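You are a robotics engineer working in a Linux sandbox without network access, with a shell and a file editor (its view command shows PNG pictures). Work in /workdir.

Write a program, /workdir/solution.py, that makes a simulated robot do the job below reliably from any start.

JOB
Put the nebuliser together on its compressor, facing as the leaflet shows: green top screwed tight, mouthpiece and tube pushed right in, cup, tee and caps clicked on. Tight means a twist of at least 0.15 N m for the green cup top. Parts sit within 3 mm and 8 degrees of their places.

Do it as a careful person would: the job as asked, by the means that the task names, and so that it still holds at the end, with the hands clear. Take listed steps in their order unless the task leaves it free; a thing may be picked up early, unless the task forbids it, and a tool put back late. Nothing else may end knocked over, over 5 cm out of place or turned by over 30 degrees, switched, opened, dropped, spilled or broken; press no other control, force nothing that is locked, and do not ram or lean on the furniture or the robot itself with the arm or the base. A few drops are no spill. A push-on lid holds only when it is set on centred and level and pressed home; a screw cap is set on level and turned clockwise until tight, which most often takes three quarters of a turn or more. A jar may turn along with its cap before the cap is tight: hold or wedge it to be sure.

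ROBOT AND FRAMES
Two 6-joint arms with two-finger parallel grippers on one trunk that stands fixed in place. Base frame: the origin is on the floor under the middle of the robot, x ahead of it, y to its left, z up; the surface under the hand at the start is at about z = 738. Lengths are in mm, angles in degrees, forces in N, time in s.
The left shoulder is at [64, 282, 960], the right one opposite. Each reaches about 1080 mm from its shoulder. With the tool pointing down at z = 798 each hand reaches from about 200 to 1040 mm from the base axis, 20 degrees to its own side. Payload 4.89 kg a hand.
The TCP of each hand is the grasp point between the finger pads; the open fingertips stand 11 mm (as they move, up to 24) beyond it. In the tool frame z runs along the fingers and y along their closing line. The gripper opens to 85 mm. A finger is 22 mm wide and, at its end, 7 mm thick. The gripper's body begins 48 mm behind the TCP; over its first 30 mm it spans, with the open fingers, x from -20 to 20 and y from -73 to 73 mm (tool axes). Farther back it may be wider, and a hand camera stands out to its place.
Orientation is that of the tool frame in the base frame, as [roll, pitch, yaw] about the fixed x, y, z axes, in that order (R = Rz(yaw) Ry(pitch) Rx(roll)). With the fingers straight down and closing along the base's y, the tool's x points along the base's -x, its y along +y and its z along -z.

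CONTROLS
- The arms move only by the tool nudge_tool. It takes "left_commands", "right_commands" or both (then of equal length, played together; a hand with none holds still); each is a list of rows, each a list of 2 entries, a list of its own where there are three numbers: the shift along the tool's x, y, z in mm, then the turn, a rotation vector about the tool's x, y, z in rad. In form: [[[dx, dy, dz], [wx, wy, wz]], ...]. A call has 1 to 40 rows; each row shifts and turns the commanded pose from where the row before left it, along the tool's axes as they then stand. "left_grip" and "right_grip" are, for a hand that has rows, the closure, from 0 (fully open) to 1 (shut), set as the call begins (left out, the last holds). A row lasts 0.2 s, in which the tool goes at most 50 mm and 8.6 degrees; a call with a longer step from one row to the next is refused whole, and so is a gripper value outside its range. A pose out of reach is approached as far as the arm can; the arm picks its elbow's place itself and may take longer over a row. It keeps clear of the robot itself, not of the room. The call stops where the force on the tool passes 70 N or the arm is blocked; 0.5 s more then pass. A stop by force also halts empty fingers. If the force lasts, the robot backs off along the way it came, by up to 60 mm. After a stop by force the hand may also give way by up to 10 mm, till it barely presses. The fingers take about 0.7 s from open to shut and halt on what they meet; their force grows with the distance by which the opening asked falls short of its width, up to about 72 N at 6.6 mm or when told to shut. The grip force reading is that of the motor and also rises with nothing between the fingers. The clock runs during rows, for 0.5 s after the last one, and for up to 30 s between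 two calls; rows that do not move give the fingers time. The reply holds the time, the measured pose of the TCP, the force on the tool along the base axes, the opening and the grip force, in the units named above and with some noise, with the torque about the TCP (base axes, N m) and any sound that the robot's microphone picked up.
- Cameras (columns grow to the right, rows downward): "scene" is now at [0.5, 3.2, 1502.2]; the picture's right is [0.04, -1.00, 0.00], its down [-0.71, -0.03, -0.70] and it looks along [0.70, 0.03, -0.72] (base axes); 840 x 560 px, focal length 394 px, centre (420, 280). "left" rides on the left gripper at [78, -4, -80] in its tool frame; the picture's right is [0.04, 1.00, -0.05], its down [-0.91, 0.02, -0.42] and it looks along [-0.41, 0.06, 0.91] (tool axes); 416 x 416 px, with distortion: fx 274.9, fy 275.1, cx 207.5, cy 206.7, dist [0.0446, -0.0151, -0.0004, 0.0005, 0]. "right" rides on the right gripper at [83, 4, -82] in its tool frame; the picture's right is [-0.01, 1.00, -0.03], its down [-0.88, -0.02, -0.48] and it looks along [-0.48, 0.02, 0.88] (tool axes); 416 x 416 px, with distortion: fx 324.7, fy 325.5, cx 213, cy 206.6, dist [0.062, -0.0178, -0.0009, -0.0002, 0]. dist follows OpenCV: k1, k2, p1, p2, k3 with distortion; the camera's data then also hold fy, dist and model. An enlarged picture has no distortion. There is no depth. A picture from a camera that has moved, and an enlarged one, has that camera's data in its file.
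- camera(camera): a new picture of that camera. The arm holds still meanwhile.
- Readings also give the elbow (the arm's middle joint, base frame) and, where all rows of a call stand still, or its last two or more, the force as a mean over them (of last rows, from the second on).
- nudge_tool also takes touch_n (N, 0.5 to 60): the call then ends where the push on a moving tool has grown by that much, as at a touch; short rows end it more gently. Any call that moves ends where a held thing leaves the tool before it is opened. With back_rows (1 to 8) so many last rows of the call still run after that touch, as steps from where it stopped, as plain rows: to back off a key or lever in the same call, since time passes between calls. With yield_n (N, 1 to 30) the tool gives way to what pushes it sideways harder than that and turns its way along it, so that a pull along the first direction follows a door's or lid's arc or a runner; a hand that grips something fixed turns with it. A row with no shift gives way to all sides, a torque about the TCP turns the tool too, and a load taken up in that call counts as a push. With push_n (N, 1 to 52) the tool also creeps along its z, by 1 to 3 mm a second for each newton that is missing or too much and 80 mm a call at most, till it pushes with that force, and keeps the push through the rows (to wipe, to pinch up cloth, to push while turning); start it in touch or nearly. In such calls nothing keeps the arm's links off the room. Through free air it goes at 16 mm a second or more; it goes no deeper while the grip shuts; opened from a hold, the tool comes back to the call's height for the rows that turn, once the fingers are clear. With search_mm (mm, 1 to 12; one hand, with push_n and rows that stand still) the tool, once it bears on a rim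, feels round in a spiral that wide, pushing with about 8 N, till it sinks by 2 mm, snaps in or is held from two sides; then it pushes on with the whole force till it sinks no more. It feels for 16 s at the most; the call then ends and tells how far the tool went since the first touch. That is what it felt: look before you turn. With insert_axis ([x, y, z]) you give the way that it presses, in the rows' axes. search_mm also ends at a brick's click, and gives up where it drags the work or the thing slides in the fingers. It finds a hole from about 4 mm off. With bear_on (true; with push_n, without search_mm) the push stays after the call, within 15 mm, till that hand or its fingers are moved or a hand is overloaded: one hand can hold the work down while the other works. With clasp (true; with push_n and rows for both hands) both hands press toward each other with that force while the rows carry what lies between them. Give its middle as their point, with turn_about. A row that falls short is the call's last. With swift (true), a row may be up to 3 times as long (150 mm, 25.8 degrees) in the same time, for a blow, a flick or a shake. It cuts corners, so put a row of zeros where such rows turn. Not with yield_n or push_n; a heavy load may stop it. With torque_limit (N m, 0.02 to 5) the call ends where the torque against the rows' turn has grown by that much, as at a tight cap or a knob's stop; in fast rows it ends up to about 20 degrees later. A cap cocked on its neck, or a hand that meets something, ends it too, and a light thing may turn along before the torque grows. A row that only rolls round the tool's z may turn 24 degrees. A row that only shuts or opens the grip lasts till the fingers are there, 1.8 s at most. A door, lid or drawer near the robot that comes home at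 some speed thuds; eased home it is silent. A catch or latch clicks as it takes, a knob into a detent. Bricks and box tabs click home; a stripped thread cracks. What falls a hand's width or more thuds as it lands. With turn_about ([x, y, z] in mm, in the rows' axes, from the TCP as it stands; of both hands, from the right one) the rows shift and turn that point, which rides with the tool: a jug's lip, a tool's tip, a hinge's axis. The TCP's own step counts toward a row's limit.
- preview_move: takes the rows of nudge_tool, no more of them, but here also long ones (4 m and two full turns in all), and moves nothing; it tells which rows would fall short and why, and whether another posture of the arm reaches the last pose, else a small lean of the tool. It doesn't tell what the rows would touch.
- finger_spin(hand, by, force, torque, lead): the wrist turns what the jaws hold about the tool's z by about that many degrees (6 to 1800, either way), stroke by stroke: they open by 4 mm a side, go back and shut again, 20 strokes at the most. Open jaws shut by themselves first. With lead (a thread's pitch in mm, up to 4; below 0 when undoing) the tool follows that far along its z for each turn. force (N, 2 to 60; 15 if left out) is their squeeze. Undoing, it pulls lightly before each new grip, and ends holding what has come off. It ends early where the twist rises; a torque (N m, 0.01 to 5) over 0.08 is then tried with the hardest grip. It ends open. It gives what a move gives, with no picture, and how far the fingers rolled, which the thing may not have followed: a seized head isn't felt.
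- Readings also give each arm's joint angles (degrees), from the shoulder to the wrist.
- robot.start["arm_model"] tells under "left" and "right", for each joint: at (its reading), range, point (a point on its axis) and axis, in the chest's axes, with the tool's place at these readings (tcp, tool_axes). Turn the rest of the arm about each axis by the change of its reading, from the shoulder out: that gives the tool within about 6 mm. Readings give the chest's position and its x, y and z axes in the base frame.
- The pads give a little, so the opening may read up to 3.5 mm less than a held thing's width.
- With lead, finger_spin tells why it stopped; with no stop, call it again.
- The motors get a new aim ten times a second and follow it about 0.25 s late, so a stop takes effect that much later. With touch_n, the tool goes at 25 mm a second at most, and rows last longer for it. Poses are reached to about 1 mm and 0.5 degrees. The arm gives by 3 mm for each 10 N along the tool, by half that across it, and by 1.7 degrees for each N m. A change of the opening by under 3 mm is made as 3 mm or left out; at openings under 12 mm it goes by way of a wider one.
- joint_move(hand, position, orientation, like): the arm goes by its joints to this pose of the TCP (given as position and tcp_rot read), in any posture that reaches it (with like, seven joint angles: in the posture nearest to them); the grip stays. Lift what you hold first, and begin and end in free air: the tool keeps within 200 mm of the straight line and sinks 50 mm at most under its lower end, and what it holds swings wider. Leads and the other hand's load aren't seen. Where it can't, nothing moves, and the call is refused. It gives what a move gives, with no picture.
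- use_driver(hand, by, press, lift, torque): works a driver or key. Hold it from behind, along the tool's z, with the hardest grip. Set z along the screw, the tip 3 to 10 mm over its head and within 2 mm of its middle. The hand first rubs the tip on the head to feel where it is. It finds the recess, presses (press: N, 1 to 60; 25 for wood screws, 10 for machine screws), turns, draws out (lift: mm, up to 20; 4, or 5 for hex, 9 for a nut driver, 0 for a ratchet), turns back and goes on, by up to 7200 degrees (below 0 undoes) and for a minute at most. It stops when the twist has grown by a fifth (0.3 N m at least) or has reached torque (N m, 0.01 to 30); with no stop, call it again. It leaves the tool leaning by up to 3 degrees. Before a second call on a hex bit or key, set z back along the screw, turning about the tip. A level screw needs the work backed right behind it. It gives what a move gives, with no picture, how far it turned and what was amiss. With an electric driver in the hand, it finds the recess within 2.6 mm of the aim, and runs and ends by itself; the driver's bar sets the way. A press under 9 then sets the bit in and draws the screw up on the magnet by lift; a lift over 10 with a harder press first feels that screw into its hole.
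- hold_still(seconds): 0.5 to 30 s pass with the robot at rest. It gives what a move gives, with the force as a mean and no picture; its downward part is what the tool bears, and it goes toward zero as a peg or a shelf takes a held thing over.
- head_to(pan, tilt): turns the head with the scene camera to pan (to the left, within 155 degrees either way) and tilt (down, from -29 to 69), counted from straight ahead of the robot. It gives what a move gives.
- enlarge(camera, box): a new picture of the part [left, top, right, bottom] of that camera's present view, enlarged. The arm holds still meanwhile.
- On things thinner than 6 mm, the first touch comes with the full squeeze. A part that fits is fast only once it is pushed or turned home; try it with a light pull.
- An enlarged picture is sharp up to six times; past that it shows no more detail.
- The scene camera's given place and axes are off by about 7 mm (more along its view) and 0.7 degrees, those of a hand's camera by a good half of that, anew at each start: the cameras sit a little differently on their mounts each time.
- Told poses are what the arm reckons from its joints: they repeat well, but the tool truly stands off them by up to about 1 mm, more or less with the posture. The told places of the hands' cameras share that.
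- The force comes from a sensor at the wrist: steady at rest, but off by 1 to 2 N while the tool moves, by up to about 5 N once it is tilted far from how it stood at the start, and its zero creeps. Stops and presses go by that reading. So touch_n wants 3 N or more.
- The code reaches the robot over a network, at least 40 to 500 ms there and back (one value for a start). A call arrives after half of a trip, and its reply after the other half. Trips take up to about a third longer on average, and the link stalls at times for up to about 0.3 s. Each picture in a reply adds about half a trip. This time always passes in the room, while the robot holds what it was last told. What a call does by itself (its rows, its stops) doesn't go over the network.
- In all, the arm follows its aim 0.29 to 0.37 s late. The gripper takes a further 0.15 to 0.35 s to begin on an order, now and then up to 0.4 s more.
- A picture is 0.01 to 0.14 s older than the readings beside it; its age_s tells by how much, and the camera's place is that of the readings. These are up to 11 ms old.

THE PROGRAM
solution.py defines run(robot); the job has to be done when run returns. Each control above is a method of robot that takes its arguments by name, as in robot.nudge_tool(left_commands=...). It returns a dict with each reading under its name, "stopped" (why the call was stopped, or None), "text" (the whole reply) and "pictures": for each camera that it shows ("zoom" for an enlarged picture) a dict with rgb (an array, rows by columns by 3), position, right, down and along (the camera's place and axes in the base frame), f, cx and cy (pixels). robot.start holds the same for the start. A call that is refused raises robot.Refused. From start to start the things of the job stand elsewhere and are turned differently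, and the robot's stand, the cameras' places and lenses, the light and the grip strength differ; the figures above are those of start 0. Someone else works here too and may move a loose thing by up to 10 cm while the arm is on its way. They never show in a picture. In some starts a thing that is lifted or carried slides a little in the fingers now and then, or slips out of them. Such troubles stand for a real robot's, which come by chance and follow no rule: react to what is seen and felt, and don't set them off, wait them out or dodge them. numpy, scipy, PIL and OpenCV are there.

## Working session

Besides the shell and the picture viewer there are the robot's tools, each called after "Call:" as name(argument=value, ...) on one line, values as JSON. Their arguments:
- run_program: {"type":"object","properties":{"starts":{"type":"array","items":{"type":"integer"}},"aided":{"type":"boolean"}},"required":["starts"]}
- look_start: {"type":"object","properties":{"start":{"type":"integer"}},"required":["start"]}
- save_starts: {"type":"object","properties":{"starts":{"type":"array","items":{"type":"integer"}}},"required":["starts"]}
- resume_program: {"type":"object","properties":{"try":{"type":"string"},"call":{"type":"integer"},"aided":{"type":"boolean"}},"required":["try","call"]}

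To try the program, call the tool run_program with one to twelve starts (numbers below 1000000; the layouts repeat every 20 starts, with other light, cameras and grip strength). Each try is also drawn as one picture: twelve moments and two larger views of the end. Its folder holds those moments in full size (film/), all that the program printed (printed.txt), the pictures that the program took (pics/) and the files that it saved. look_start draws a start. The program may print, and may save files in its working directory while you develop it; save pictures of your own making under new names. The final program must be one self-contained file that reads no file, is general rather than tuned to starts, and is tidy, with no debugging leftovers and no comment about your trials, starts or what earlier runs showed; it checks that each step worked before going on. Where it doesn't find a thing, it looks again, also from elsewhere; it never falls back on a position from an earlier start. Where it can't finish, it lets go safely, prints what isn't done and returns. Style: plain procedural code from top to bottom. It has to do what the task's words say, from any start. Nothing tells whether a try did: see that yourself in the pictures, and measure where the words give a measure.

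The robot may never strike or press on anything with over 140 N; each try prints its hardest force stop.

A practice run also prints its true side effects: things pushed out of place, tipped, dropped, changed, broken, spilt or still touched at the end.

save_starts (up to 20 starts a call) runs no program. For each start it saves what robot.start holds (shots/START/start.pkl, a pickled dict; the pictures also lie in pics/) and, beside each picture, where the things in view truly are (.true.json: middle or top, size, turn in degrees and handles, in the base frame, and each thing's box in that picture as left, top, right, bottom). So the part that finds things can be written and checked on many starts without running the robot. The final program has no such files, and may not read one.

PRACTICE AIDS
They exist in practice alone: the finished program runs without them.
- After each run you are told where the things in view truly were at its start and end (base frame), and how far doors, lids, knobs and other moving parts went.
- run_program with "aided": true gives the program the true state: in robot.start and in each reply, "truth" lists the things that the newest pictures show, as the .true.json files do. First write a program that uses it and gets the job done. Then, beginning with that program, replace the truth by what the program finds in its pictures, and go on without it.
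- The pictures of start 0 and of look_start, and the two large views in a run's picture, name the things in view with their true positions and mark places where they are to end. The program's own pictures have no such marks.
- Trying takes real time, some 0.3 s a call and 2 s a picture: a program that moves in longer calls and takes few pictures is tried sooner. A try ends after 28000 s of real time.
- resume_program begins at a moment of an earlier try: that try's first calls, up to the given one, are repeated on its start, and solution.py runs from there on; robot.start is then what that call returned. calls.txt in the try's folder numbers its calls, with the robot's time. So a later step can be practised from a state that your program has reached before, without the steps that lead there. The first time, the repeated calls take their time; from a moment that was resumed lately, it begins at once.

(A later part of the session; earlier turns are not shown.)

Call:
run_program(starts=[0,8,4,9], aided=true)

```text
start 0: the program ran to its end; ended at 1290 s after 968 calls; force stops 0; side effects: none; picture: runs/018_start0/film.png
truly, at the start (base frame, mm): nebuliser compressor middle [735.0, -4.0, 781.0], turned -109.0 degrees; felt filter middle [886.0, 236.0, 747.0], turned -35.0 degrees; blue jet baffle middle [629.0, 154.0, 759.0], turned -164.0 degrees; mouthpiece middle [805.0, -335.0, 754.0], turned 44.0 degrees; ribbed tube middle [781.0, -188.0, 750.0], turned 7.0 degrees; filter cover middle [615.0, -249.0, 749.0], turned 155.0 degrees; nebuliser cup middle [609.0, -12.0, 756.0], turned 95.0 degrees; green cup top middle [605.0, 326.0, 756.0], turned -103.0 degrees; white tee piece middle [892.0, 160.0, 751.0], turned 73.0 degrees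; orange valve cap middle [852.0, -136.0, 744.0], turned 153.0 degrees
truly, at the end (base frame, mm): nebuliser compressor middle [734.0, -5.0, 781.0], turned -110.0 degrees; felt filter middle [744.0, -70.0, 814.0], turned -55.0 degrees; blue jet baffle middle [738.0, 18.0, 850.0], turned -169.0 degrees; mouthpiece middle [753.0, 60.0, 900.0], turned -109.0 degrees; ribbed tube middle [716.0, -47.0, 900.0], turned -109.0 degrees; filter cover middle [745.0, -70.0, 816.0], turned -110.0 degrees; nebuliser cup middle [738.0, 18.0, 836.0], turned 78.0 degrees; green cup top middle [738.0, 18.0, 868.0], turned 87.0 degrees; white tee piece middle [738.0, 18.0, 898.0], turned 71.0 degrees; orange valve cap middle [738.0, 18.0, 923.0], turned 165.0 degrees
cover: the cover is not where it was
mouthpiece: no hand can hold the tee
The nebuliser is put together.

start 8: the program ran to its end; ended at 1552 s after 1037 calls; force stops 1, the hardest at 70 N; side effects: none; picture: runs/018_start8/film.png
truly, at the start (base frame, mm): nebuliser compressor middle [613.0, 59.0, 776.0], turned -106.0 degrees; felt filter middle [722.0, -305.0, 742.0], turned 88.0 degrees; blue jet baffle middle [416.0, 234.0, 754.0], turned 174.0 degrees; mouthpiece middle [518.0, -302.0, 744.0], turned 38.0 degrees; ribbed tube middle [790.0, -225.0, 745.0], turned 84.0 degrees; filter cover middle [455.0, -192.0, 744.0], turned -128.0 degrees; nebuliser cup middle [447.0, 173.0, 751.0], turned 8.0 degrees; green cup top middle [762.0, 103.0, 750.0], turned -3.0 degrees; white tee piece middle [551.0, 244.0, 746.0], turned 81.0 degrees; orange valve cap middle [781.0, 345.0, 738.0], turned 76.0 degrees; drying rack middle [678.0, -197.0, 740.0], turned -92.0 degrees
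truly, at the end (base frame, mm): nebuliser compressor middle [615.0, 61.0, 776.0], turned -110.0 degrees; mouthpiece middle [634.0, 127.0, 897.0], turned -109.0 degrees; ribbed tube middle [595.0, 19.0, 897.0], turned -110.0 degrees; filter cover middle [626.0, -6.0, 812.0], turned -110.0 degrees; nebuliser cup middle [619.0, 84.0, 832.0], turned 24.0 degrees; green cup top middle [619.0, 84.0, 864.0], turned -87.0 degrees; white tee piece middle [619.0, 84.0, 895.0], turned 70.0 degrees; orange valve cap middle [619.0, 84.0, 921.0], turned 43.0 degrees
filter: the filter slipped out of the fingers
filter: the filter slid in the fingers
tee: the left hand fell short
mouthpiece: no hand can hold the tee
The nebuliser is put together.

start 4: the program ran to its end; ended at 1316 s after 1015 calls; force stops 0; side effects: none; picture: runs/018_start4/film.png
truly, at the start (base frame, mm): nebuliser compressor middle [722.0, 4.0, 776.0], turned -169.0 degrees; felt filter middle [918.0, -216.0, 742.0], turned -155.0 degrees; blue jet baffle middle [843.0, 114.0, 754.0], turned 61.0 degrees; mouthpiece middle [747.0, -232.0, 750.0], turned -50.0 degrees; ribbed tube middle [884.0, -300.0, 745.0], turned -162.0 degrees; filter cover middle [711.0, 155.0, 744.0], turned 26.0 degrees; nebuliser cup middle [749.0, 398.0, 751.0], turned 53.0 degrees; green cup top middle [605.0, 250.0, 751.0], turned -168.0 degrees; white tee piece middle [884.0, 186.0, 746.0], turned -142.0 degrees; orange valve cap middle [746.0, 255.0, 738.0], turned 125.0 degrees; drying rack middle [787.0, -236.0, 740.0], turned -50.0 degrees
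truly, at the end (base frame, mm): nebuliser compressor middle [722.0, 5.0, 776.0], turned -171.0 degrees; blue jet baffle middle [744.0, 13.0, 848.0], turned 40.0 degrees; mouthpiece middle [560.0, -180.0, 744.0], turned -167.0 degrees; ribbed tube middle [884.0, -300.0, 745.0], turned -162.0 degrees; filter cover middle [669.0, -38.0, 813.0], turned 7.0 degrees; nebuliser cup middle [745.0, 13.0, 833.0], turned 114.0 degrees; green cup top middle [745.0, 13.0, 866.0], turned -43.0 degrees; white tee piece middle [745.0, 13.0, 897.0], turned -171.0 degrees; orange valve cap middle [745.0, 13.0, 924.0], turned 105.0 degrees
cup: the cup slipped out of the fingers
tee: the left hand fell short
mouthpiece: no clear way for the right hand
mouthpiece: no clear way for the right hand
mouthpiece: no clear way for the right hand
mouthpiece: no clear way for the right hand
mouthpiece: no clear way for the right hand
mouthpiece: no clear way for the right hand
mouthpiece: no clear way for the right hand
mouthpiece: no clear way for the right hand
Not put on: mouthpiece, tube

start 9: the program ran to its end; ended at 1365 s after 909 calls; force stops 0; side effects: none; picture: runs/018_start9/film.png
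truly, at the start (base frame, mm): nebuliser compressor middle [690.0, 18.0, 785.0], turned -23.0 degrees; felt filter middle [903.0, -115.0, 751.0], turned 179.0 degrees; blue jet baffle middle [800.0, 219.0, 763.0], turned 82.0 degrees; mouthpiece middle [628.0, -194.0, 754.0], turned 54.0 degrees; ribbed tube middle [774.0, -306.0, 758.0], turned -8.0 degrees; filter cover middle [553.0, 113.0, 753.0], turned -172.0 degrees; nebuliser cup middle [661.0, 158.0, 760.0], turned -10.0 degrees; green cup top middle [813.0, -151.0, 760.0], turned 110.0 degrees; white tee piece middle [574.0, 321.0, 755.0], turned -169.0 degrees; orange valve cap middle [656.0, 271.0, 748.0], turned -73.0 degrees; drying rack middle [700.0, -256.0, 750.0], turned -46.0 degrees
truly, at the end (base frame, mm): nebuliser compressor middle [687.0, 17.0, 785.0], turned -24.0 degrees; felt filter middle [753.0, 23.0, 818.0], turned -150.0 degrees; blue jet baffle middle [664.0, 23.0, 854.0], turned 59.0 degrees; mouthpiece middle [623.0, 40.0, 905.0], turned -23.0 degrees; ribbed tube middle [728.0, -5.0, 905.0], turned -23.0 degrees; filter cover middle [754.0, 23.0, 820.0], turned 156.0 degrees; nebuliser cup middle [664.0, 22.0, 840.0], turned -75.0 degrees; green cup top middle [664.0, 22.0, 873.0], turned 36.0 degrees; white tee piece middle [664.0, 22.0, 903.0], turned 157.0 degrees; orange valve cap middle [665.0, 22.0, 929.0], turned -92.0 degrees
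filter: the filter slid in the fingers
The nebuliser is put together.
```

View /workdir/runs/018_start9/film.png

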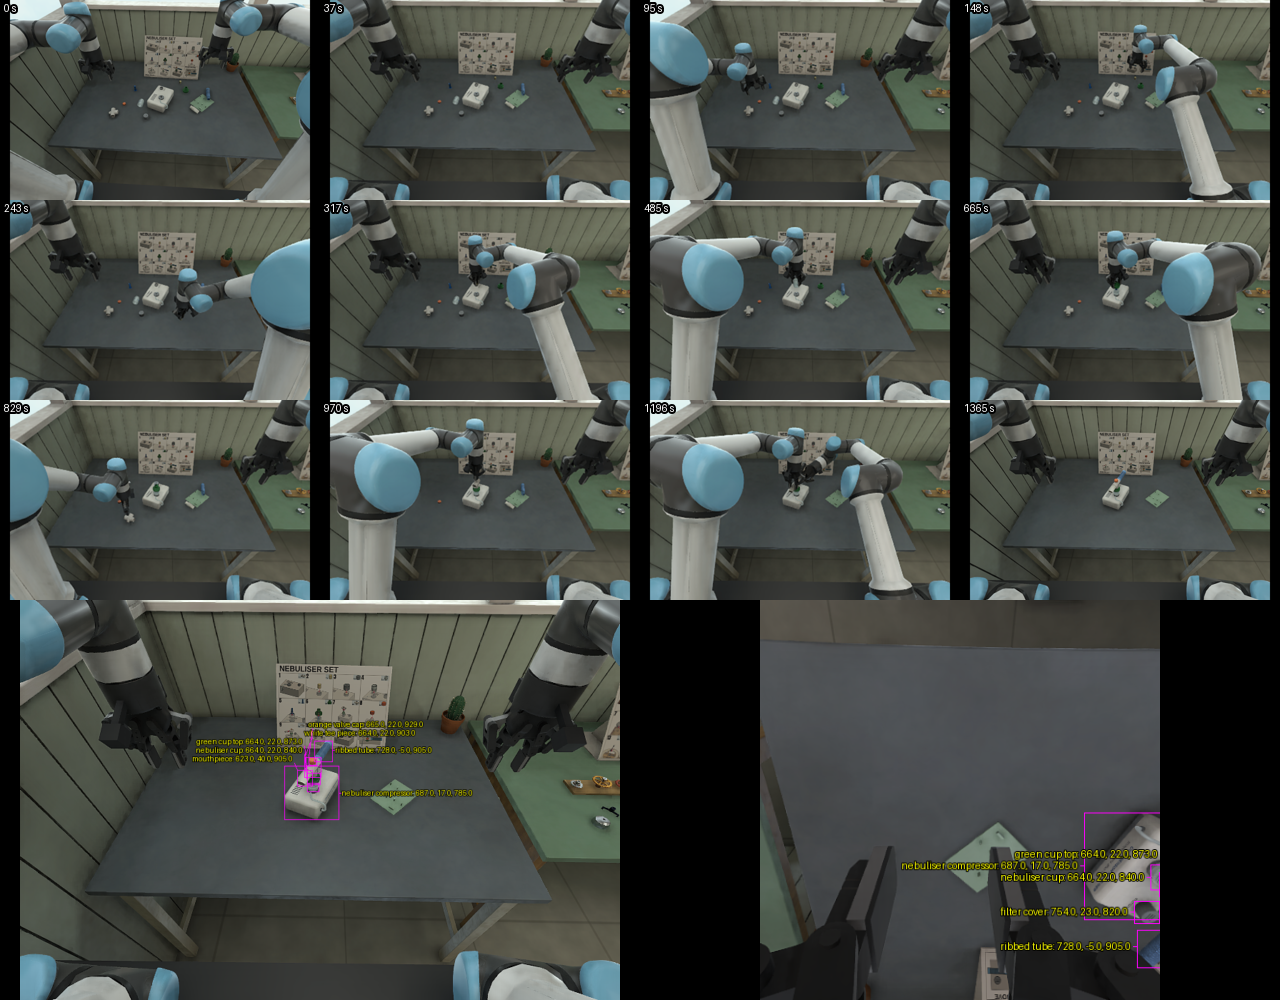

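```bash
cd /workdir; for s in 0 8 4 9; do grep DONE runs/018_start$s/log.txt | tail -5; done; sed -n '/DONE cap/,$p' runs/018_start9/log.txt | cut -c1-150
```

```text
DONE top 494 691.9 comp [735.0, -4.0, 781.0] -109.0 cover:0.0 cup:188.0 top:197.0
DONE tee 637 871.3 comp [735.0, -4.0, 781.0] -109.0 cover:0.0 cup:188.0 top:197.0 tee:180.0
DONE cap 711 959.1 comp [735.0, -4.0, 781.0] -109.0 cover:0.0 cup:188.0 top:197.0 tee:180.0
DONE mouthpiece 878 1167.9 comp [735.0, -4.0, 781.0] -109.0 cover:0.0 cup:188.0 top:196.0 tee:180.0 mouthpiece:0.0
DONE tube 967 1281.3 comp [734.0, -5.0, 781.0] -110.0 cover:0.0 cup:188.0 top:197.0 tee:181.0 mouthpiece:1.0
DONE top 581 894.1 comp [615.0, 60.0, 776.0] -109.0 cover:359.0 cup:133.0 top:23.0
DONE tee 724 1093.6 comp [615.0, 60.0, 776.0] -109.0 cover:359.0 cup:133.0 top:23.0 tee:180.0
DONE cap 786 1182.4 comp [615.0, 60.0, 776.0] -109.0 cover:359.0 cup:133.0 top:23.0 tee:180.0
DONE mouthpiece 941 1405.4 comp [616.0, 62.0, 776.0] -110.0 cover:0.0 cup:134.0 top:24.0 tee:181.0 mouthpiece:1.0
DONE tube 1036 1542.8 comp [615.0, 61.0, 776.0] -110.0 cover:0.0 cup:134.0 top:23.0 tee:180.0 mouthpiece:1.0
DONE cup 364 505.4 comp [722.0, 4.0, 776.0] -170.0 cover:179.0 cup:286.0
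DONE baffle 428 578.2 comp [722.0, 4.0, 776.0] -170.0 cover:179.0 cup:286.0
DONE top 517 736.6 comp [722.0, 5.0, 776.0] -171.0 cover:178.0 cup:285.0 top:128.0
DONE tee 630 872.8 comp [722.0, 5.0, 776.0] -171.0 cover:178.0 cup:285.0 top:128.0 tee:0.0
DONE cap 695 954.5 comp [722.0, 5.0, 776.0] -171.0 cover:178.0 cup:285.0 top:128.0 tee:0.0
DONE top 500 780.5 comp [689.0, 17.0, 785.0] -23.0 cover:180.0 cup:309.0 top:59.0
DONE tee 650 992.2 comp [689.0, 17.0, 785.0] -23.0 cover:180.0 cup:309.0 top:59.0 tee:180.0
DONE cap 725 1095.7 comp [689.0, 17.0, 785.0] -23.0 cover:180.0 cup:309.0 top:59.0 tee:180.0
DONE mouthpiece 806 1214.5 comp [689.0, 17.0, 785.0] -23.0 cover:180.0 cup:309.0 top:59.0 tee:180.0 mouthpiece:0.0
DONE tube 908 1355.3 comp [687.0, 17.0, 785.0] -24.0 cover:180.0 cup:309.0 top:60.0 tee:181.0 mouthpiece:1.0
DONE cap 725 1095.7 comp [689.0, 17.0, 785.0] -23.0 cover:180.0 cup:309.0 top:59.0 tee:180.0
  plan 726 mouthpiece seat left lean 2>11 tip [-0.  -4.9 34.4] room 5.0
   fit take mouthpiece d [ 1.1  0.6 -0. ] [-0.  -0.  -0.3] 0.83 
  grip mouthpiece 0.6 41.9
   fit take mouthpiece d [-0.5 -0.4 -0.1] [-0.1  0.   1.4] 0.81 
   fit has_slid mouthpiece d [-0.2  0.  -0.1] [-0.6 -0.1 -0.2] 0.75 
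   fit has_slid mouthpiece d [-0.3  0.1 -0.1] [-0.1 -0.3 -0.1] 0.76 
   fit has_slid mouthpiece d [  3.7   0.2 -12.6] [ 0.2 -6.6 -0.4] 0.52 
   fit follow_compressor compressor d [ 0.7  0.3 -0. ] [-0.  -0.  -0.2] 0.75 
   fit follow_compressor compressor d [ 0.7  0.3 -0. ] [-0.  -0.  -0.2] 0.75 
   fit follow_compressor compressor d [ 0.7  0.3 -0. ] [-0.  -0.  -0.2] 0.75 
   fit has_slid mouthpiece d [ 0.2 -0.1 -0.2] [0.1 0.3 0. ] 0.81 
   fit has_slid mouthpiece d [-0.  -0.1 -0.1] [ 0. -0. -0.] 0.81 
   fit has_slid mouthpiece d [  3.8   0.1 -13.5] [ 0.  -8.3 -0.1] 0.56 
   fit follow_compressor compressor d [ 0.2 -0.4  0. ] [-0.   0.  -0.1] 0.74 
   fit follow_compressor compressor d [ 0.2 -0.4  0. ] [-0.   0.  -0.1] 0.74 
   fit follow_compressor compressor d [ 1.3 -1.2 -0. ] [ 0.  -0.  -1.2] 0.65 
  grip tee -0.3 32.0
  brace right [-0.87  0.43 -0.24] [-0.3 -1.   0. ]
      push [  0.5   0.2 -20.6] [-0.  0.  0.] brace [0. 0. 0.] [-0. -0. -0.]
      push [ -0.2   0.2 -19.2] [-0.  0. -0.] brace [0. 0. 0.] [-0. -0. -0.]
      push [ -0.2   0.2 -16.9] [ 0.  0. -0.] brace [0. 0. 0.] [-0. -0. -0.]
      push [  0.6  -0.2 -15.8] [ 0. -0. -0.] brace [0. 0. 0.] [-0. -0. -0.]
      push [ -0.3  -0.1 -14.3] [ 0. -0. -0.] brace [0. 0. 0.] [-0.  0. -0.]
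      push [  0.3   0.1 -12.3] [ 1. -0.  1.] brace [0. 0. 0.] [-1. -0. -1.]
      push [ -0.2   0.1 -11.2] [-0.  0.  0.] brace [ 0.1 -0.  -0. ] [-0. -0. -1.]
      push [ 0.1  0.  -9.4] [ 0. -1. -1.] brace [0. 0. 0.] [-0. -0. -0.]
      push [ 0.2  0.  -8.6] [ 1. -0.  1.] brace [ 0.1 -0.  -0. ] [-0. -0. -1.]
      push [-0.   0.4 -6.8] [0. 0. 1.] brace [ 0.1 -0.  -0. ] [-0. -0. -1.]
      push [-0.1  0.  -5.3] [-0. -0.  1.] brace [ 0.1 -0.  -0.1] [-0. -0. -1.]
      push [-0.   0.1 -3.7] [ 0. -0.  1.] brace [ 0.1 -0.  -0.1] [-0. -0. -1.]
      push [-0.2  0.  -2.5] [-0. -0.  1.] brace [ 0.1 -0.  -0.1] [-1. -0. -1.]
      push [ 0.1 -0.2 -0.8] [ 0. -1.  1.] brace [ 0.1 -0.  -0.1] [-0. -0. -1.]
      push [ 0.  -0.2  0.1] [-0.  0.  6.] brace [ 0.1 -0.1 -0.2] [-1. -0. -2.]
      push [ 0.1 -0.1  0.1] [-0.  1.  8.] brace [ 0.2  0.1 -0.4] [-1. -0. -2.]
  adv 777 7 short -0.2 F 8.3 aside 1.0
      push [0.2 0.4 0.5] [ 1.  2. 13.] brace [ 0.1  0.3 -0.5] [ 0. -0. -4.]
      push [0.  0.3 1.1] [-0.  4. 19.] brace [ 0.2  0.3 -1. ] [ 1. -0. -7.]
      push [0.  0.4 1.4] [ 0.  4. 22.] brace [ 0.3  0.4 -1.1] [ -1.  -0. -10.]
      push [-0.3  0.1  2.1] [ 0.  4. 25.] brace [ 0.5  0.7 -1.6] [ -0.   1. -13.]
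      push [-0.4  0.1  2.3] [-0.  4. 29.] brace [ 0.6  0.9 -1.8] [  1.   1. -16.]
  adv 787 28 short -2.7 F 29.0 aside 4.3
      push [-0.1  1.   0.9] [ 1. -0. 18.] brace [ 0.5  0.1 -0.4] [  1.  -1. -13.]
      push [-0.1  0.9  0.7] [-0. -3.  9.] brace [ 0.3  0.2 -0.2] [  2.   1. -12.]
      push [-0.4  0.9  0.6] [1. 0. 5.] brace [0.3 0.3 0.1] [  1.   0. -11.]
      push [-0.5  0.9  0.6] [1. 1. 5.] brace [0.3 0.3 0.1] [  1.   1. -11.]
      push [-0.4  0.6  0.6] [ 0. -2.  1.] brace [0.3 0.3 0.2] [  2.   1. -10.]
   fit follow_compressor compressor d [-0.3 -0.1 -0. ] [-0.  -0.   0.4] 0.74 
   fit follow_compressor compressor d [-0.3 -0.1 -0. ] [-0.  -0.   0.4] 0.74 
   fit follow_compressor compressor d [-0.3 -0.1 -0. ] [-0.  -0.   0.4] 0.74 
   fit inspect mouthpiece d [0.  0.7 0.2] [-1.3 -0.8  0.2] 0.77 [ 0.2 -0.8 -0. ] ax [-0.  0.] yaw -1.6
   fit inspect mouthpiece d [ 0.2 -0.2  0.8] [-1.3 -0.8  0.2] 0.77 [ 0.2 -0.8 -0. ] ax [ 0. -0.] yaw -1.6
DONE mouthpiece 806 1214.5 comp [689.0, 17.0, 785.0] -23.0 cover:180.0 cup:309.0 top:59.0 tee:180.0 mouthpiece:0.0
  plan 807 tube seat right lean 0>3 tip [-0.  -5.  55.1] room 8.0
   fit take tube d [ 0.2 -0.1  0. ] [ 0.  -0.  -0.2] 0.77 
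  grip tube 0.2 42.2
   fit take tube d [-0.1 -0.9  0.2] [-0.  -0.3 -0. ] 0.75 
   fit has_slid tube d [ 0.5  0.2 -0.8] [0.  0.5 0.1] 0.76 
   fit has_slid tube d [ 0.3  0.2 -0.4] [-0.   0.3  0.1] 0.79 
   fit has_slid tube d [ 0.5  0.2 -0.8] [0.  0.4 0.1] 0.79 
   fit follow_compressor compressor d [-0.1  1.4  0. ] [ 0.  -0.  -0.2] 0.68 
   fit follow_compressor compressor d [-0.1  1.4  0. ] [ 0.  -0.  -0.2] 0.68 
   fit follow_compressor compressor d [-0.2  1.3  0. ] [ 0.  -0.  -0.2] 0.67 
   fit has_slid tube d [ 0.4  0.1 -0.8] [0.  0.4 0.1] 0.78 
   fit has_slid tube d [ 0.2  0.1 -0.3] [-0.   0.2  0.1] 0.79 
   fit has_slid tube d [0.2 0.  0.3] [ 0.  -3.5 -0.1] 0.73 
   fit follow_compressor compressor d [-0. -0.  0.] [-0.  -0.  -0.3] 0.60 
   fit follow_compressor compressor d [-0.  -0.2  0. ] [-0.  -0.  -0.2] 0.60 
   fit follow_compressor compressor d [-0.  -0.3  0. ] [-0.  -0.  -0.2] 0.60 
  grip tee -0.3 34.9
  brace left [ 0.87 -0.   -0.5 ] [ 0.6 -3.1  0. ]
      push [ -0.5  -0.4 -20.7] [0. 0. 1.] brace [0. 0. 0.] [-3. -0.  2.]
      push [  0.7  -0.3 -18.9] [0. 0. 1.] brace [0. 0. 0.] [-2. -0.  2.]
      push [  0.1  -0.4 -17.6] [-0.  1.  0.] brace [0. 0. 0.] [-3. -0.  2.]
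      push [ -0.3  -0.3 -16.4] [0. 0. 1.] brace [0. 0. 0.] [-3. -0.  2.]
      push [  0.   -0.1 -15.3] [-1. -1.  3.] brace [ 0.1  0.  -0.1] [-3.  0.  0.]
      push [  0.3  -0.  -14.6] [ 0. -2.  6.] brace [ 0.1  0.  -0.1] [-4. -0. -2.]
      push [  0.5   0.4 -14.1] [-1. -3.  7.] brace [ 0.1  0.  -0.4] [-3.  1. -2.]
      push [  1.    0.5 -13.6] [-1. -3.  9.] brace [-0.1 -0.4 -0.6] [-3.  0. -2.]
  adv 857 7 short 13.5 F 8.9 aside 2.8
      push [  1.1   0.3 -10.4] [-0. -3.  6.] brace [-0.1 -0.3 -0.5] [-3.  0. -2.]
      push [ 1.1  0.6 -9.8] [-1. -1.  6.] brace [-0.1 -0.3 -0.5] [-3.  0. -2.]
      push [ 1.1  0.6 -8.4] [-1. -3.  7.] brace [-0.  -0.3 -0.5] [-4.  0. -4.]
      push [ 0.9  0.5 -6.8] [-1. -2.  7.] brace [ 0.  -0.3 -0.4] [-3.  0. -4.]
      push [ 0.8  0.5 -4.8] [-1. -2.  7.] brace [ 0.  -0.3 -0.4] [-4.  1. -4.]
      push [ 0.8  0.5 -3.6] [-1. -3.  7.] brace [ 0.1 -0.3 -0.6] [-3.  0. -3.]
      push [ 0.9  0.6 -2. ] [-1. -2.  7.] brace [-0.1 -0.2 -0.4] [-2. -0. -5.]
      push [ 1.   0.7 -0.6] [-1. -1.  7.] brace [-0.1 -0.2 -0.4] [-2.  0. -5.]
      push [0.8 0.5 0. ] [-0. -3.  9.] brace [-0.1 -0.3 -0.5] [-2. -0. -5.]
      push [0.8 0.5 0.2] [-1. -1. 14.] brace [-0.1 -0.2 -0.5] [-2. -0. -8.]
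      push [0.8 0.4 0.4] [-2. -1. 17.] brace [-0.1 -0.2 -0.8] [-2.  0. -9.]
      push [1.3 0.4 1.1] [-1. -2. 19.] brace [-0.2  0.2 -1.9] [ -3.  -0. -14.]
      push [1.5 0.5 1.2] [-1. -2. 24.] brace [-0.4  0.2 -1.9] [ -3.   1. -20.]
  adv 877 22 short -1.5 F 24.0 aside 2.6
      push [1.3 0.4 1.5] [-2. -2. 27.] brace [-0.3  0.2 -1.7] [ -3.   1. -20.]
      push [1.1 0.2 2.3] [-1. -2. 28.] brace [-0.1  0.1 -0.3] [ -3.   1. -20.]
  adv 881 28 short -2.4 F 28.2 aside 2.2
      push [1.2 0.5 1.3] [-2. -0. 19.] brace [-0.3 -0.   0.7] [ -4.   0. -16.]
      push [0.9 0.5 1. ] [-1.  0. 12.] brace [0.  0.1 0.9] [ -5.   1. -13.]
      push [0.8 0.6 1.1] [-2.  1.  8.] brace [-0. -0.  1.] [ -5.   0. -10.]
      push [0.8 0.6 0.9] [-1. -1.  5.] brace [0.  0.1 1.1] [ -5.   0. -10.]
      push [1.1 0.7 0.9] [-1.  2.  2.] brace [-0.3 -0.1  1.1] [-4. -0. -6.]
      push [1.1 0.6 0.9] [0. 0. 1.] brace [-0.1 -0.1  1.1] [-6.  1. -5.]
   fit follow_compressor compressor d [-1.4 -0.4 -0. ] [-0.   0.  -0.3] 0.67 
   fit follow_compressor compressor d [-1.4 -0.4 -0. ] [-0.   0.  -0.3] 0.67 
   fit follow_compressor compressor d [-1.4 -0.4 -0. ] [-0.   0.  -0.3] 0.67 
   fit inspect tube d [-1.6 -1.4 -0.5] [-0.7  1.1  0.3] 0.72 [0.4 0.1 0.3] ax [ 0.2 -0.6] yaw -1.2
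   fit inspect tube d [-0.3 -0.4 -0. ] [-0.7  1.1  0.3] 0.72 [0.4 0.1 0.3] ax [ 0.2 -0.6] yaw -1.3
DONE tube 908 1355.3 comp [687.0, 17.0, 785.0] -24.0 cover:180.0 cup:309.0 top:60.0 tee:181.0 mouthpiece:1.0
The nebuliser is put together.
```

```bash
cd /workdir && for s in 0 8; do echo == $s; sed -n '/DONE cap/,$p' runs/018_start$s/log.txt | grep "plan\|brace [lr]\|adv\|inspect\|: \|push" | awk '/push/{n++; if(n%4)next}1' | cut -c1-110; done; for s in 8 4; do echo == $s; grep -B7 -A2 "fell short\|stopped.*force" runs/018_start$s/log.txt | cut -c1-260; done; sed -n '/DONE cap/,$p' runs/018_start4/log.txt | grep -v "rec .* scene" | head -24 | cut -c1-120
```

```text
== 0
  plan 712 mouthpiece seat right lean 16>5 tip [ 0.  -4.5 39.4] room 8.0
mouthpiece: no hand can hold the tee
  adv 750 2.5 short 0.0 F 2.9 aside 0.6
  plan 768 mouthpiece seat left lean 1>11 tip [-0.  -7.4 37.4] room 8.0
  brace right [-0.87  0.   -0.5 ] [ 0.5  0.3 -0.5]
      push [  0.2   0.6 -15.4] [-0.  0.  1.] brace [0. 0. 0.] [-0. -0.  0.]
  adv 812 7 short 13.6 F 8.3 aside 1.2
      push [  0.3   0.3 -13.5] [-1.  1. 11.] brace [ 0.2 -0.1 -0.6] [-1. -0. -3.]
      push [  0.7   0.6 -11.7] [ 0.  1. 23.] brace [-0.2  0.3 -0.6] [  3.  -1. -16.]
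  adv 822 22 short 11.5 F 22.9 aside 1.4
  adv 828 28 short 9.5 F 30.0 aside 1.2
      push [ 0.5  0.3 -8.8] [-0.  2. 33.] brace [-0.2  0.4 -1.1] [  3.   2. -25.]
      push [ 0.8  0.6 -1. ] [-0.  1. 38.] brace [-0.3  0.2 -0.8] [  3.   4. -31.]
      push [0.5 0.6 1. ] [ 1.  3. 50.] brace [-0.2  0.3 -1.1] [  1.   6. -38.]
  adv 846 50 short -1.3 F 50.3 aside 3.5
      push [ 0.2  0.1 -1.3] [-2.  1. 10.] brace [0.1 0.8 1.5] [ -1.  12. -20.]
   fit inspect mouthpiece d [ 0.6  0.9 -2.5] [1.6 1.1 0.4] 0.71 [ 1.2  3.  -0.1] ax [-0.8 -2.1] yaw -0.4
   fit inspect mouthpiece d [ 0.5  0.7 -3.1] [1.7 1.1 0.4] 0.71 [ 1.2  3.  -0.1] ax [-0.8 -2.1] yaw -0.5
  plan 879 tube seat right lean 0>1 tip [ 0.2 -7.5 54.1] room 8.0
  brace left [ 0.86 -0.   -0.5 ] [1.4 0.7 0.2]
      push [  0.3   0.3 -20.6] [ 1. -0. -0.] brace [0. 0. 0.] [ 2.  0. -1.]
      push [  0.3   0.1 -14.4] [0. 0. 0.] brace [0. 0. 0.] [ 2.  1. -1.]
      push [ 0.2 -0.3 -9.4] [-1.  3.  6.] brace [-0.1 -0.1 -0.2] [ 1.  0. -3.]
      push [ 0.3 -0.2 -3.7] [0. 3. 6.] brace [-0.1 -0.1 -0.2] [ 1.  0. -3.]
  adv 928 7 short -0.4 F 8.6 aside 1.7
      push [ 0.3 -0.6  0.6] [-0.  1. 10.] brace [-0.1 -0.4 -0.8] [ 0.  1. -5.]
      push [-0.4 -0.9  2.7] [-2.  4. 32.] brace [ 0.1  0.5 -2.9] [ -3.   2. -26.]
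  adv 938 28 short -2.8 F 32.1 aside 4.5
      push [ 0.3 -0.3 -1.4] [ 2. -1.  6.] brace [-0.1  0.2  1.2] [ -5.   5. -17.]
      push [-0.1 -0.5 -1.7] [-2. -1. -2.] brace [ 0.1 -0.1  1.2] [-3.  7. -9.]
   fit inspect tube d [-1.6 -0.1 -0.3] [-1.3 -0.4  0.3] 0.71 [-0.   1.1  0.4] ax [ 0.2 -0.3] yaw -1.2
   fit inspect tube d [ 0.2  0.1 -1.2] [-1.2 -0.4  0.3] 0.71 [-0.   1.1  0.4] ax [ 0.2 -0.3] yaw -1.1
== 8
   ! 787 stops so far: 1, the hardest at 70 N
  plan 787 mouthpiece seat right lean 12>1 tip [ 0.  -6.4 36.6] room 8.0
   ! 788 stops so far: 1, the hardest at 70 N
   ! 789 stops so far: 1, the hardest at 70 N
   ! 790 stops so far: 1, the hardest at 70 N
   ! 792 stops so far: 1, the hardest at 70 N
   ! 793 stops so far: 1, the hardest at 70 N
   ! 794 stops so far: 1, the hardest at 70 N
   ! 795 stops so far: 1, the hardest at 70 N
   ! 796 stops so far: 1, the hardest at 70 N
   ! 797 stops so far: 1, the hardest at 70 N
   ! 798 stops so far: 1, the hardest at 70 N
   ! 800 stops so far: 1, the hardest at 70 N
   ! 801 stops so far: 1, the hardest at 70 N
   ! 802 stops so far: 1, the hardest at 70 N
   ! 804 stops so far: 1, the hardest at 70 N
   ! 806 stops so far: 1, the hardest at 70 N
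   ! 807 stops so far: 1, the hardest at 70 N
   ! 809 stops so far: 1, the hardest at 70 N
   ! 811 stops so far: 1, the hardest at 70 N
   ! 812 stops so far: 1, the hardest at 70 N
   ! 813 stops so far: 1, the hardest at 70 N
   ! 814 stops so far: 1, the hardest at 70 N
   ! 815 stops so far: 1, the hardest at 70 N
mouthpiece: no hand can hold the tee
   ! 816 stops so far: 1, the hardest at 70 N
   ! 817 stops so far: 1, the hardest at 70 N
   ! 819 stops so far: 1, the hardest at 70 N
   ! 820 stops so far: 1, the hardest at 70 N
   ! 821 stops so far: 1, the hardest at 70 N
   ! 822 stops so far: 1, the hardest at 70 N
   ! 823 stops so far: 1, the hardest at 70 N
   ! 824 stops so far: 1, the hardest at 70 N
   ! 825 stops so far: 1, the hardest at 70 N
  adv 825 2.5 short 0.8 F 6.6 aside 0.3
   ! 826 stops so far: 1, the hardest at 70 N
   ! 827 stops so far: 1, the hardest at 70 N
   ! 828 stops so far: 1, the hardest at 70 N
   ! 829 stops so far: 1, the hardest at 70 N
   ! 830 stops so far: 1, the hardest at 70 N
   ! 831 stops so far: 1, the hardest at 70 N
   ! 832 stops so far: 1, the hardest at 70 N
   ! 834 stops so far: 1, the hardest at 70 N
   ! 835 stops so far: 1, the hardest at 70 N
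   ! 837 stops so far: 1, the hardest at 70 N
  plan 844 mouthpiece seat left lean 1>11 tip [ 0.  -7.4 38.1] room 8.0
   ! 845 stops so far: 1, the hardest at 70 N
   ! 846 stops so far: 1, the hardest at 70 N
   ! 847 stops so far: 1, the hardest at 70 N
   ! 849 stops so far: 1, the hardest at 70 N
   ! 850 stops so far: 1, the hardest at 70 N
   ! 851 stops so far: 1, the hardest at 70 N
   ! 852 stops so far: 1, the hardest at 70 N
   ! 853 stops so far: 1, the hardest at 70 N
   ! 854 stops so far: 1, the hardest at 70 N
   ! 855 stops so far: 1, the hardest at 70 N
   ! 856 stops so far: 1, the hardest at 70 N
   ! 857 stops so far: 1, the hardest at 70 N
   ! 859 stops so far: 1, the hardest at 70 N
   ! 860 stops so far: 1, the hardest at 70 N
   ! 861 stops so far: 1, the hardest at 70 N
   ! 863 stops so far: 1, the hardest at 70 N
   ! 865 stops so far: 1, the hardest at 70 N
   ! 866 stops so far: 1, the hardest at 70 N
   ! 868 stops so far: 1, the hardest at 70 N
   ! 870 stops so far: 1, the hardest at 70 N
   ! 871 stops so far: 1, the hardest at 70 N
   ! 872 stops so far: 1, the hardest at 70 N
   ! 873 stops so far: 1, the hardest at 70 N
   ! 874 stops so far: 1, the hardest at 70 N
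   ! 875 stops so far: 1, the hardest at 70 N
   ! 876 stops so far: 1, the hardest at 70 N
   ! 877 stops so far: 1, the hardest at 70 N
   ! 878 stops so far: 1, the hardest at 70 N
   ! 879 stops so far: 1, the hardest at 70 N
   ! 880 stops so far: 1, the hardest at 70 N
   ! 881 stops so far: 1, the hardest at 70 N
   ! 882 stops so far: 1, the hardest at 70 N
   ! 883 stops so far: 1, the hardest at 70 N
   ! 884 stops so far: 1, the hardest at 70 N
   ! 885 stops so far: 1, the hardest at 70 N
  brace right [-0.87 -0.01 -0.5 ] [ 1.5 -0.2  0. ]
   ! 886 stops so far: 1, the hardest at 70 N
   ! 887 stops so far: 1, the hardest at 70 N
   ! 888 stops so far: 1, the hardest at 70 N
   ! 889 stops so far: 1, the hardest at 70 N
      push [  0.4  -0.9 -15.5] [ 0. -0. -0.] brace [0. 0. 0.] [-1.  0.  0.]
   ! 890 stops so far: 1, the hardest at 70 N
   ! 891 stops so far: 1, the hardest at 70 N
   ! 892 stops so far: 1, the hardest at 70 N
   ! 893 stops so far: 1, the hardest at 70 N
      push [  0.2  -0.2 -10. ] [ 1. -1.  1.] brace [-0.1 -0.1 -0.2] [-2. -1. -0.]
   ! 894 stops so far: 1, the hardest at 70 N
   ! 895 stops so far: 1, the hardest at 70 N
   ! 896 stops so far: 1, the hardest at 70 N
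   ! 897 stops so far: 1, the hardest at 70 N
      push [ 0.2  0.1 -3.5] [ 0. -0.  1.] brace [-0.  -0.1 -0.1] [-2. -1. -0.]
   ! 898 stops so far: 1, the hardest at 70 N
   ! 899 stops so far: 1, the hardest at 70 N
   ! 900 stops so far: 1, the hardest at 70 N
   ! 901 stops so far: 1, the hardest at 70 N
      push [ 0.2 -0.3  0.3] [ 1. -0.  8.] brace [-0.1 -0.  -0.3] [-2. -0. -2.]
  adv 901 7 short -0.4 F 7.6 aside 1.2
   ! 902 stops so far: 1, the hardest at 70 N
   ! 903 stops so far: 1, the hardest at 70 N
   ! 904 stops so far: 1, the hardest at 70 N
   ! 905 stops so far: 1, the hardest at 70 N
   ! 906 stops so far: 1, the hardest at 70 N
   ! 907 stops so far: 1, the hardest at 70 N
   ! 908 stops so far: 1, the hardest at 70 N
   ! 909 stops so far: 1, the hardest at 70 N
      push [ 0.5 -0.2  2.1] [ 2. -0. 23.] brace [-0.2 -0.  -2.1] [ -3.  -0. -22.]
   ! 910 stops so far: 1, the hardest at 70 N
   ! 911 stops so far: 1, the hardest at 70 N
   ! 912 stops so far: 1, the hardest at 70 N
   ! 913 stops so far: 1, the hardest at 70 N
  adv 913 28 short -2.3 F 30.5 aside 2.9
   ! 914 stops so far: 1, the hardest at 70 N
   ! 915 stops so far: 1, the hardest at 70 N
   ! 916 stops so far: 1, the hardest at 70 N
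      push [ 0.6  0.2 -0.3] [-0.  2. 16.] brace [-0.1  0.4  0.3] [ -1.  -0. -23.]
   ! 917 stops so far: 1, the hardest at 70 N
   ! 918 stops so far: 1, the hardest at 70 N
   ! 919 stops so far: 1, the hardest at 70 N
   ! 920 stops so far: 1, the hardest at 70 N
   ! 921 stops so far: 1, the hardest at 70 N
   ! 922 stops so far: 1, the hardest at 70 N
   ! 923 stops so far: 1, the hardest at 70 N
   ! 924 stops so far: 1, the hardest at 70 N
      push [-0.  -0.5 -2.2] [1. 0. 3.] brace [0.4 0.  2.2] [-4. -0. -2.]
   ! 925 stops so far: 1, the hardest at 70 N
   ! 926 stops so far: 1, the hardest at 70 N
   ! 927 stops so far: 1, the hardest at 70 N
   ! 928 stops so far: 1, the hardest at 70 N
   ! 929 stops so far: 1, the hardest at 70 N
   ! 930 stops so far: 1, the hardest at 70 N
   ! 931 stops so far: 1, the hardest at 70 N
   ! 932 stops so far: 1, the hardest at 70 N
   ! 933 stops so far: 1, the hardest at 70 N
   ! 934 stops so far: 1, the hardest at 70 N
   ! 935 stops so far: 1, the hardest at 70 N
   ! 936 stops so far: 1, the hardest at 70 N
   ! 937 stops so far: 1, the hardest at 70 N
   ! 939 stops so far: 1, the hardest at 70 N
   ! 940 stops so far: 1, the hardest at 70 N
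   fit inspect mouthpiece d [ 1.9 -1.1 -3. ] [1.4 2.3 1.1] 0.76 [ 1.3  2.9 -0.1] ax [-0.9 -2.3] yaw 1.1
   fit inspect mouthpiece d [ 0.6  0.7 -3. ] [1.4 2.3 1.1] 0.76 [ 1.3  2.9 -0.1] ax [-0.9 -2.3] yaw 1.1
   ! 942 stops so far: 1, the hardest at 70 N
  plan 942 tube seat right lean 1>2 tip [ 0.3 -7.5 52.2] room 8.0
   ! 943 stops so far: 1, the hardest at 70 N
   ! 944 stops so far: 1, the hardest at 70 N
   ! 945 stops so far: 1, the hardest at 70 N
   ! 947 stops so far: 1, the hardest at 70 N
   ! 948 stops so far: 1, the hardest at 70 N
   ! 949 stops so far: 1, the hardest at 70 N
   ! 950 stops so far: 1, the hardest at 70 N
   ! 951 stops so far: 1, the hardest at 70 N
   ! 952 stops so far: 1, the hardest at 70 N
   ! 953 stops so far: 1, the hardest at 70 N
   ! 954 stops so far: 1, the hardest at 70 N
   ! 955 stops so far: 1, the hardest at 70 N
   ! 957 stops so far: 1, the hardest at 70 N
   ! 958 stops so far: 1, the hardest at 70 N
   ! 959 stops so far: 1, the hardest at 70 N
   ! 961 stops so far: 1, the hardest at 70 N
   ! 963 stops so far: 1, the hardest at 70 N
   ! 964 stops so far: 1, the hardest at 70 N
   ! 966 stops so far: 1, the hardest at 70 N
   ! 968 stops so far: 1, the hardest at 70 N
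   ! 969 stops so far: 1, the hardest at 70 N
   ! 970 stops so far: 1, the hardest at 70 N
   ! 971 stops so far: 1, the hardest at 70 N
   ! 972 stops so far: 1, the hardest at 70 N
   ! 973 stops so far: 1, the hardest at 70 N
   ! 974 stops so far: 1, the hardest at 70 N
   ! 975 stops so far: 1, the hardest at 70 N
   ! 976 stops so far: 1, the hardest at 70 N
   ! 977 stops so far: 1, the hardest at 70 N
   ! 978 stops so far: 1, the hardest at 70 N
   ! 979 stops so far: 1, the hardest at 70 N
   ! 980 stops so far: 1, the hardest at 70 N
   ! 981 stops so far: 1, the hardest at 70 N
   ! 982 stops so far: 1, the hardest at 70 N
   ! 983 stops so far: 1, the hardest at 70 N
  brace left [ 0.5  -0.3  -0.81] [-1.5  0.2  2.8]
   ! 984 stops so far: 1, the hardest at 70 N
   ! 985 stops so far: 1, the hardest at 70 N
      push [  0.   -0.3 -18.3] [ 0.  0. -0.] brace [0. 0. 0.] [-2.  3.  1.]
   ! 986 stops so far: 1, the hardest at 70 N
   ! 987 stops so far: 1, the hardest at 70 N
   ! 988 stops so far: 1, the hardest at 70 N
   ! 989 stops so far: 1, the hardest at 70 N
      push [ -0.4   0.2 -14. ] [0. 2. 5.] brace [-0.  -0.1 -0.1] [-1.  3. -0.]
   ! 990 stops so far: 1, the hardest at 70 N
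   ! 991 stops so far: 1, the hardest at 70 N
  adv 991 7 short 12.0 F 7.9 aside 2.1
   ! 992 stops so far: 1, the hardest at 70 N
   ! 993 stops so far: 1, the hardest at 70 N
   ! 994 stops so far: 1, the hardest at 70 N
      push [-0.4  0.3 -9.5] [1. 1. 9.] brace [ 0.2 -0.3 -1.2] [-1.  0. -3.]
   ! 995 stops so far: 1, the hardest at 70 N
   ! 996 stops so far: 1, the hardest at 70 N
   ! 997 stops so far: 1, the hardest at 70 N
   ! 998 stops so far: 1, the hardest at 70 N
   ! 999 stops so far: 1, the hardest at 70 N
   ! 1000 stops so far: 1, the hardest at 70 N
   ! 1001 stops so far: 1, the hardest at 70 N
   ! 1002 stops so far: 1, the hardest at 70 N
      push [-0.2  0.2 -0.9] [ 0.  1. 11.] brace [ 0.2  0.1 -1. ] [ -1.   0. -13.]
   ! 1003 stops so far: 1, the hardest at 70 N
   ! 1004 stops so far: 1, the hardest at 70 N
   ! 1005 stops so far: 1, the hardest at 70 N
   ! 1006 stops so far: 1, the hardest at 70 N
   ! 1007 stops so far: 1, the hardest at 70 N
   ! 1008 stops so far: 1, the hardest at 70 N
  adv 1008 22 short -1.6 F 24.8 aside 4.2
   ! 1009 stops so far: 1, the hardest at 70 N
   ! 1010 stops so far: 1, the hardest at 70 N
      push [-0.4  0.1  1.9] [-1.  3. 28.] brace [ 0.3  0.  -1.9] [ -0.   0. -26.]
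  adv 1010 28 short -1.9 F 28.0 aside 3.0
   ! 1011 stops so far: 1, the hardest at 70 N
   ! 1012 stops so far: 1, the hardest at 70 N
   ! 1013 stops so far: 1, the hardest at 70 N
   ! 1014 stops so far: 1, the hardest at 70 N
   ! 1015 stops so far: 1, the hardest at 70 N
   ! 1016 stops so far: 1, the hardest at 70 N
   ! 1017 stops so far: 1, the hardest at 70 N
   ! 1018 stops so far: 1, the hardest at 70 N
      push [ 0.3  0.2 -2.2] [ 1. -1.  4.] brace [-0.6 -0.   2.2] [-2.  1. -8.]
   ! 1019 stops so far: 1, the hardest at 70 N
   ! 1020 stops so far: 1, the hardest at 70 N
   ! 1021 stops so far: 1, the hardest at 70 N
   ! 1022 stops so far: 1, the hardest at 70 N
   ! 1023 stops so far: 1, the hardest at 70 N
   ! 1024 stops so far: 1, the hardest at 70 N
   ! 1025 stops so far: 1, the hardest at 70 N
   ! 1026 stops so far: 1, the hardest at 70 N
   ! 1027 stops so far: 1, the hardest at 70 N
   ! 1028 stops so far: 1, the hardest at 70 N
   ! 1029 stops so far: 1, the hardest at 70 N
   ! 1030 stops so far: 1, the hardest at 70 N
   ! 1031 stops so far: 1, the hardest at 70 N
   ! 1032 stops so far: 1, the hardest at 70 N
   ! 1034 stops so far: 1, the hardest at 70 N
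   ! 1035 stops so far: 1, the hardest at 70 N
   fit inspect tube d [-2.  -0.9 -1. ] [-1.3 -1.1  0.4] 0.73 [0.2 1.3 0.1] ax [-0.1 -0.7] yaw -1.7
   fit inspect tube d [-0.1 -0.2 -1.3] [-1.2 -1.1  0.4] 0.73 [0.2 1.3 0.1] ax [-0.1 -0.7] yaw -1.6
   ! 1037 stops so far: 1, the hardest at 70 N
== 8
   fit has_slid filter d [-0.   0.1  0.1] [-0.3 -0.1  0. ] 0.29 
   fit has_slid filter d [1.9 0.5 0. ] [-0.3 -1.2 -0. ] 0.45 
   fit has_slid filter d [-0.9  0.1  4.2] [-0. -1. -0.] 0.58 
filter: the filter slid in the fingers
   fit has_slid filter d [0.1 0.4 0.5] [-0.7  0.9 -0. ] 0.58 
   fit has_slid filter d [0.2 0.  0. ] [-0.5 -0.6 -0. ] 0.55 
   fit has_slid filter d [-1.2  0.   2.2] [-0.   0.4 -0. ] 0.61 
   ! 198 stops so far: 1, the hardest at 70 N | stopped in row 1 (right hand): the force on the tool passed its limit at 70 N (the readings are from after the stop); the commanded pose is now the measured one
  adv 198 2.5 short 3.8 F 4.2 aside 1.6
   ! 199 stops so far: 1, the hardest at 70 N
--
   fit follow_compressor compressor d [3.3 0.5 0. ] [-0.  -0.  -3.7] 0.74 
   fit inspect top d [2.4 0.6 0.5] [-0.7  0.9  1.6] 0.72 [-0.1 -0.2  0.3] ax [-0.1 -0. ] yaw 18.3
   fit inspect top d [ 0.1  0.2 -0.4] [-0.7  0.8  1.4] 0.73 [-0.1 -0.2  0.3] ax [-0.1 -0.1] yaw 18.6
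DONE top 581 894.1 comp [615.0, 60.0, 776.0] -109.0 cover:359.0 cup:133.0 top:23.0
   ! 582 stops so far: 1, the hardest at 70 N
OFF left 8 [6.   1.5  3.15] [ 0.3  0.5 -0.8] [2.6, -18.7, 0.0, 103.4, 84.2, 90.3, 1.8] stops so far: 1, the hardest at 70 N
   ! 583 stops so far: 1, the hardest at 70 N
tee: the left hand fell short
   rec cap scene 1 [782. 345. 733.] -> [791.1 348.4 738.7] (0, 0) 0.76 col 0.67 0.1s
   rec tube scene 1 [ 790. -226.  732.] -> [ 805.8 -228.9  744.6] (90, 174) 0.65 col 0.71 0.6s
== 4
   fit follow_compressor compressor d [ 0.6 -0.1 -0. ] [-0.   0.  -1.6] 0.70 
   fit follow_compressor compressor d [ 0.6 -0.1 -0. ] [-0.   0.  -1.6] 0.70 
   fit follow_compressor compressor d [ 0.6 -0.1 -0. ] [-0.   0.  -1.7] 0.70 
   fit inspect top d [ 0.  -0.2  0.2] [ 0.5 -0.8  2.3] 0.69 [-0.2  0.  -0.2] ax [ 0.1 -0.2] yaw -69.8
   fit inspect top d [-0.1 -0.1  0.2] [ 0.5 -0.8  2.3] 0.69 [-0.2  0.1 -0.2] ax [ 0.1 -0.2] yaw -69.8
DONE top 517 736.6 comp [722.0, 5.0, 776.0] -171.0 cover:178.0 cup:285.0 top:128.0
OFF left 11 [ 3.1  5.6 -0.8] [-0.  -0.2 -0.9] [1.8, -19.8, 0.0, 105.0, 85.4, 90.0, 0.9] 
tee: the left hand fell short
   rec cap scene 1 [746. 255. 731.] -> [754.3 253.1 737.3] (0, 0) 0.74 col 0.46 0.1s
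   rec tube scene 1 [ 884. -300.  731.] -> [ 897.7 -303.4  743.9] (90, -72) 0.75 col 0.76 0.7s
DONE cap 695 954.5 comp [722.0, 5.0, 776.0] -171.0 cover:178.0 cup:285.0 top:128.0 tee:0.0
  plan 696 mouthpiece seat right lean 1>2 tip [ 0.  -7.5 46. ] room 8.0
   fit take mouthpiece d [0.5 0.5 0. ] [0.  0.  0.1] 0.74 
  grip mouthpiece 0.6 87.5
   fit take mouthpiece d [-0.1  0.  -0.5] [0.2 1.1 0.2] 0.76 
mouthpiece: no clear way for the right hand
   fit has_slid mouthpiece d [-0.6  0.2  1.3] [ 0.1 -0.6  0.1] 0.71 
   fit has_slid mouthpiece d [-0.1  0.4  0.1] [ 0.2  0.1 -0.2] 0.76 
   fit has_slid mouthpiece d [-1.   0.2  2.6] [-0.  -1.3 -0.1] 0.78 
  adv 718 2.5 short 0.4 F 5.4 aside 0.6
   rec mouthpiece right 2 [ 560. -180.  732.] -> [ 560.2 -179.4  744.1] (101, 129) 0.78 col 0.80 0.7s
  plan 735 mouthpiece seat right lean 12>1 tip [-0.  -7.3 37.1] room 8.0
   fit take mouthpiece d [-0.   0.1 -0. ] [-0.  0.  0.] 0.78 
  grip mouthpiece 0.6 88.1
   fit take mouthpiece d [ 0.  -0.  -0.1] [ 0.1  0.3 -0.4] 0.78 
mouthpiece: no clear way for the right hand
   fit has_slid mouthpiece d [-0.5 -0.2  1. ] [ 0.1 -0.6 -0.1] 0.77 
   fit has_slid mouthpiece d [-0.2 -0.2  0.2] [ 0.1 -0.3 -0. ] 0.78 
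   fit has_slid mouthpiece d [-0.9 -0.2  1.7] [ 0.  -1.1 -0.1] 0.79 
  adv 760 2.5 short 0.5 F 5.0 aside 1.2
   rec mouthpiece right 2 [ 560. -180.  732.] -> [ 561.2 -180.1  744.4] (101, 129) 0.78 col 0.83 0.7s
  plan 778 mouthpiece seat right lean 12>1 tip [ 0.  -7.2 37.1] room 8.0
   fit take mouthpiece d [0.2 0.2 0. ] [ 0.  0. -0.] 0.77 
  grip mouthpiece 0.6 89.0
```

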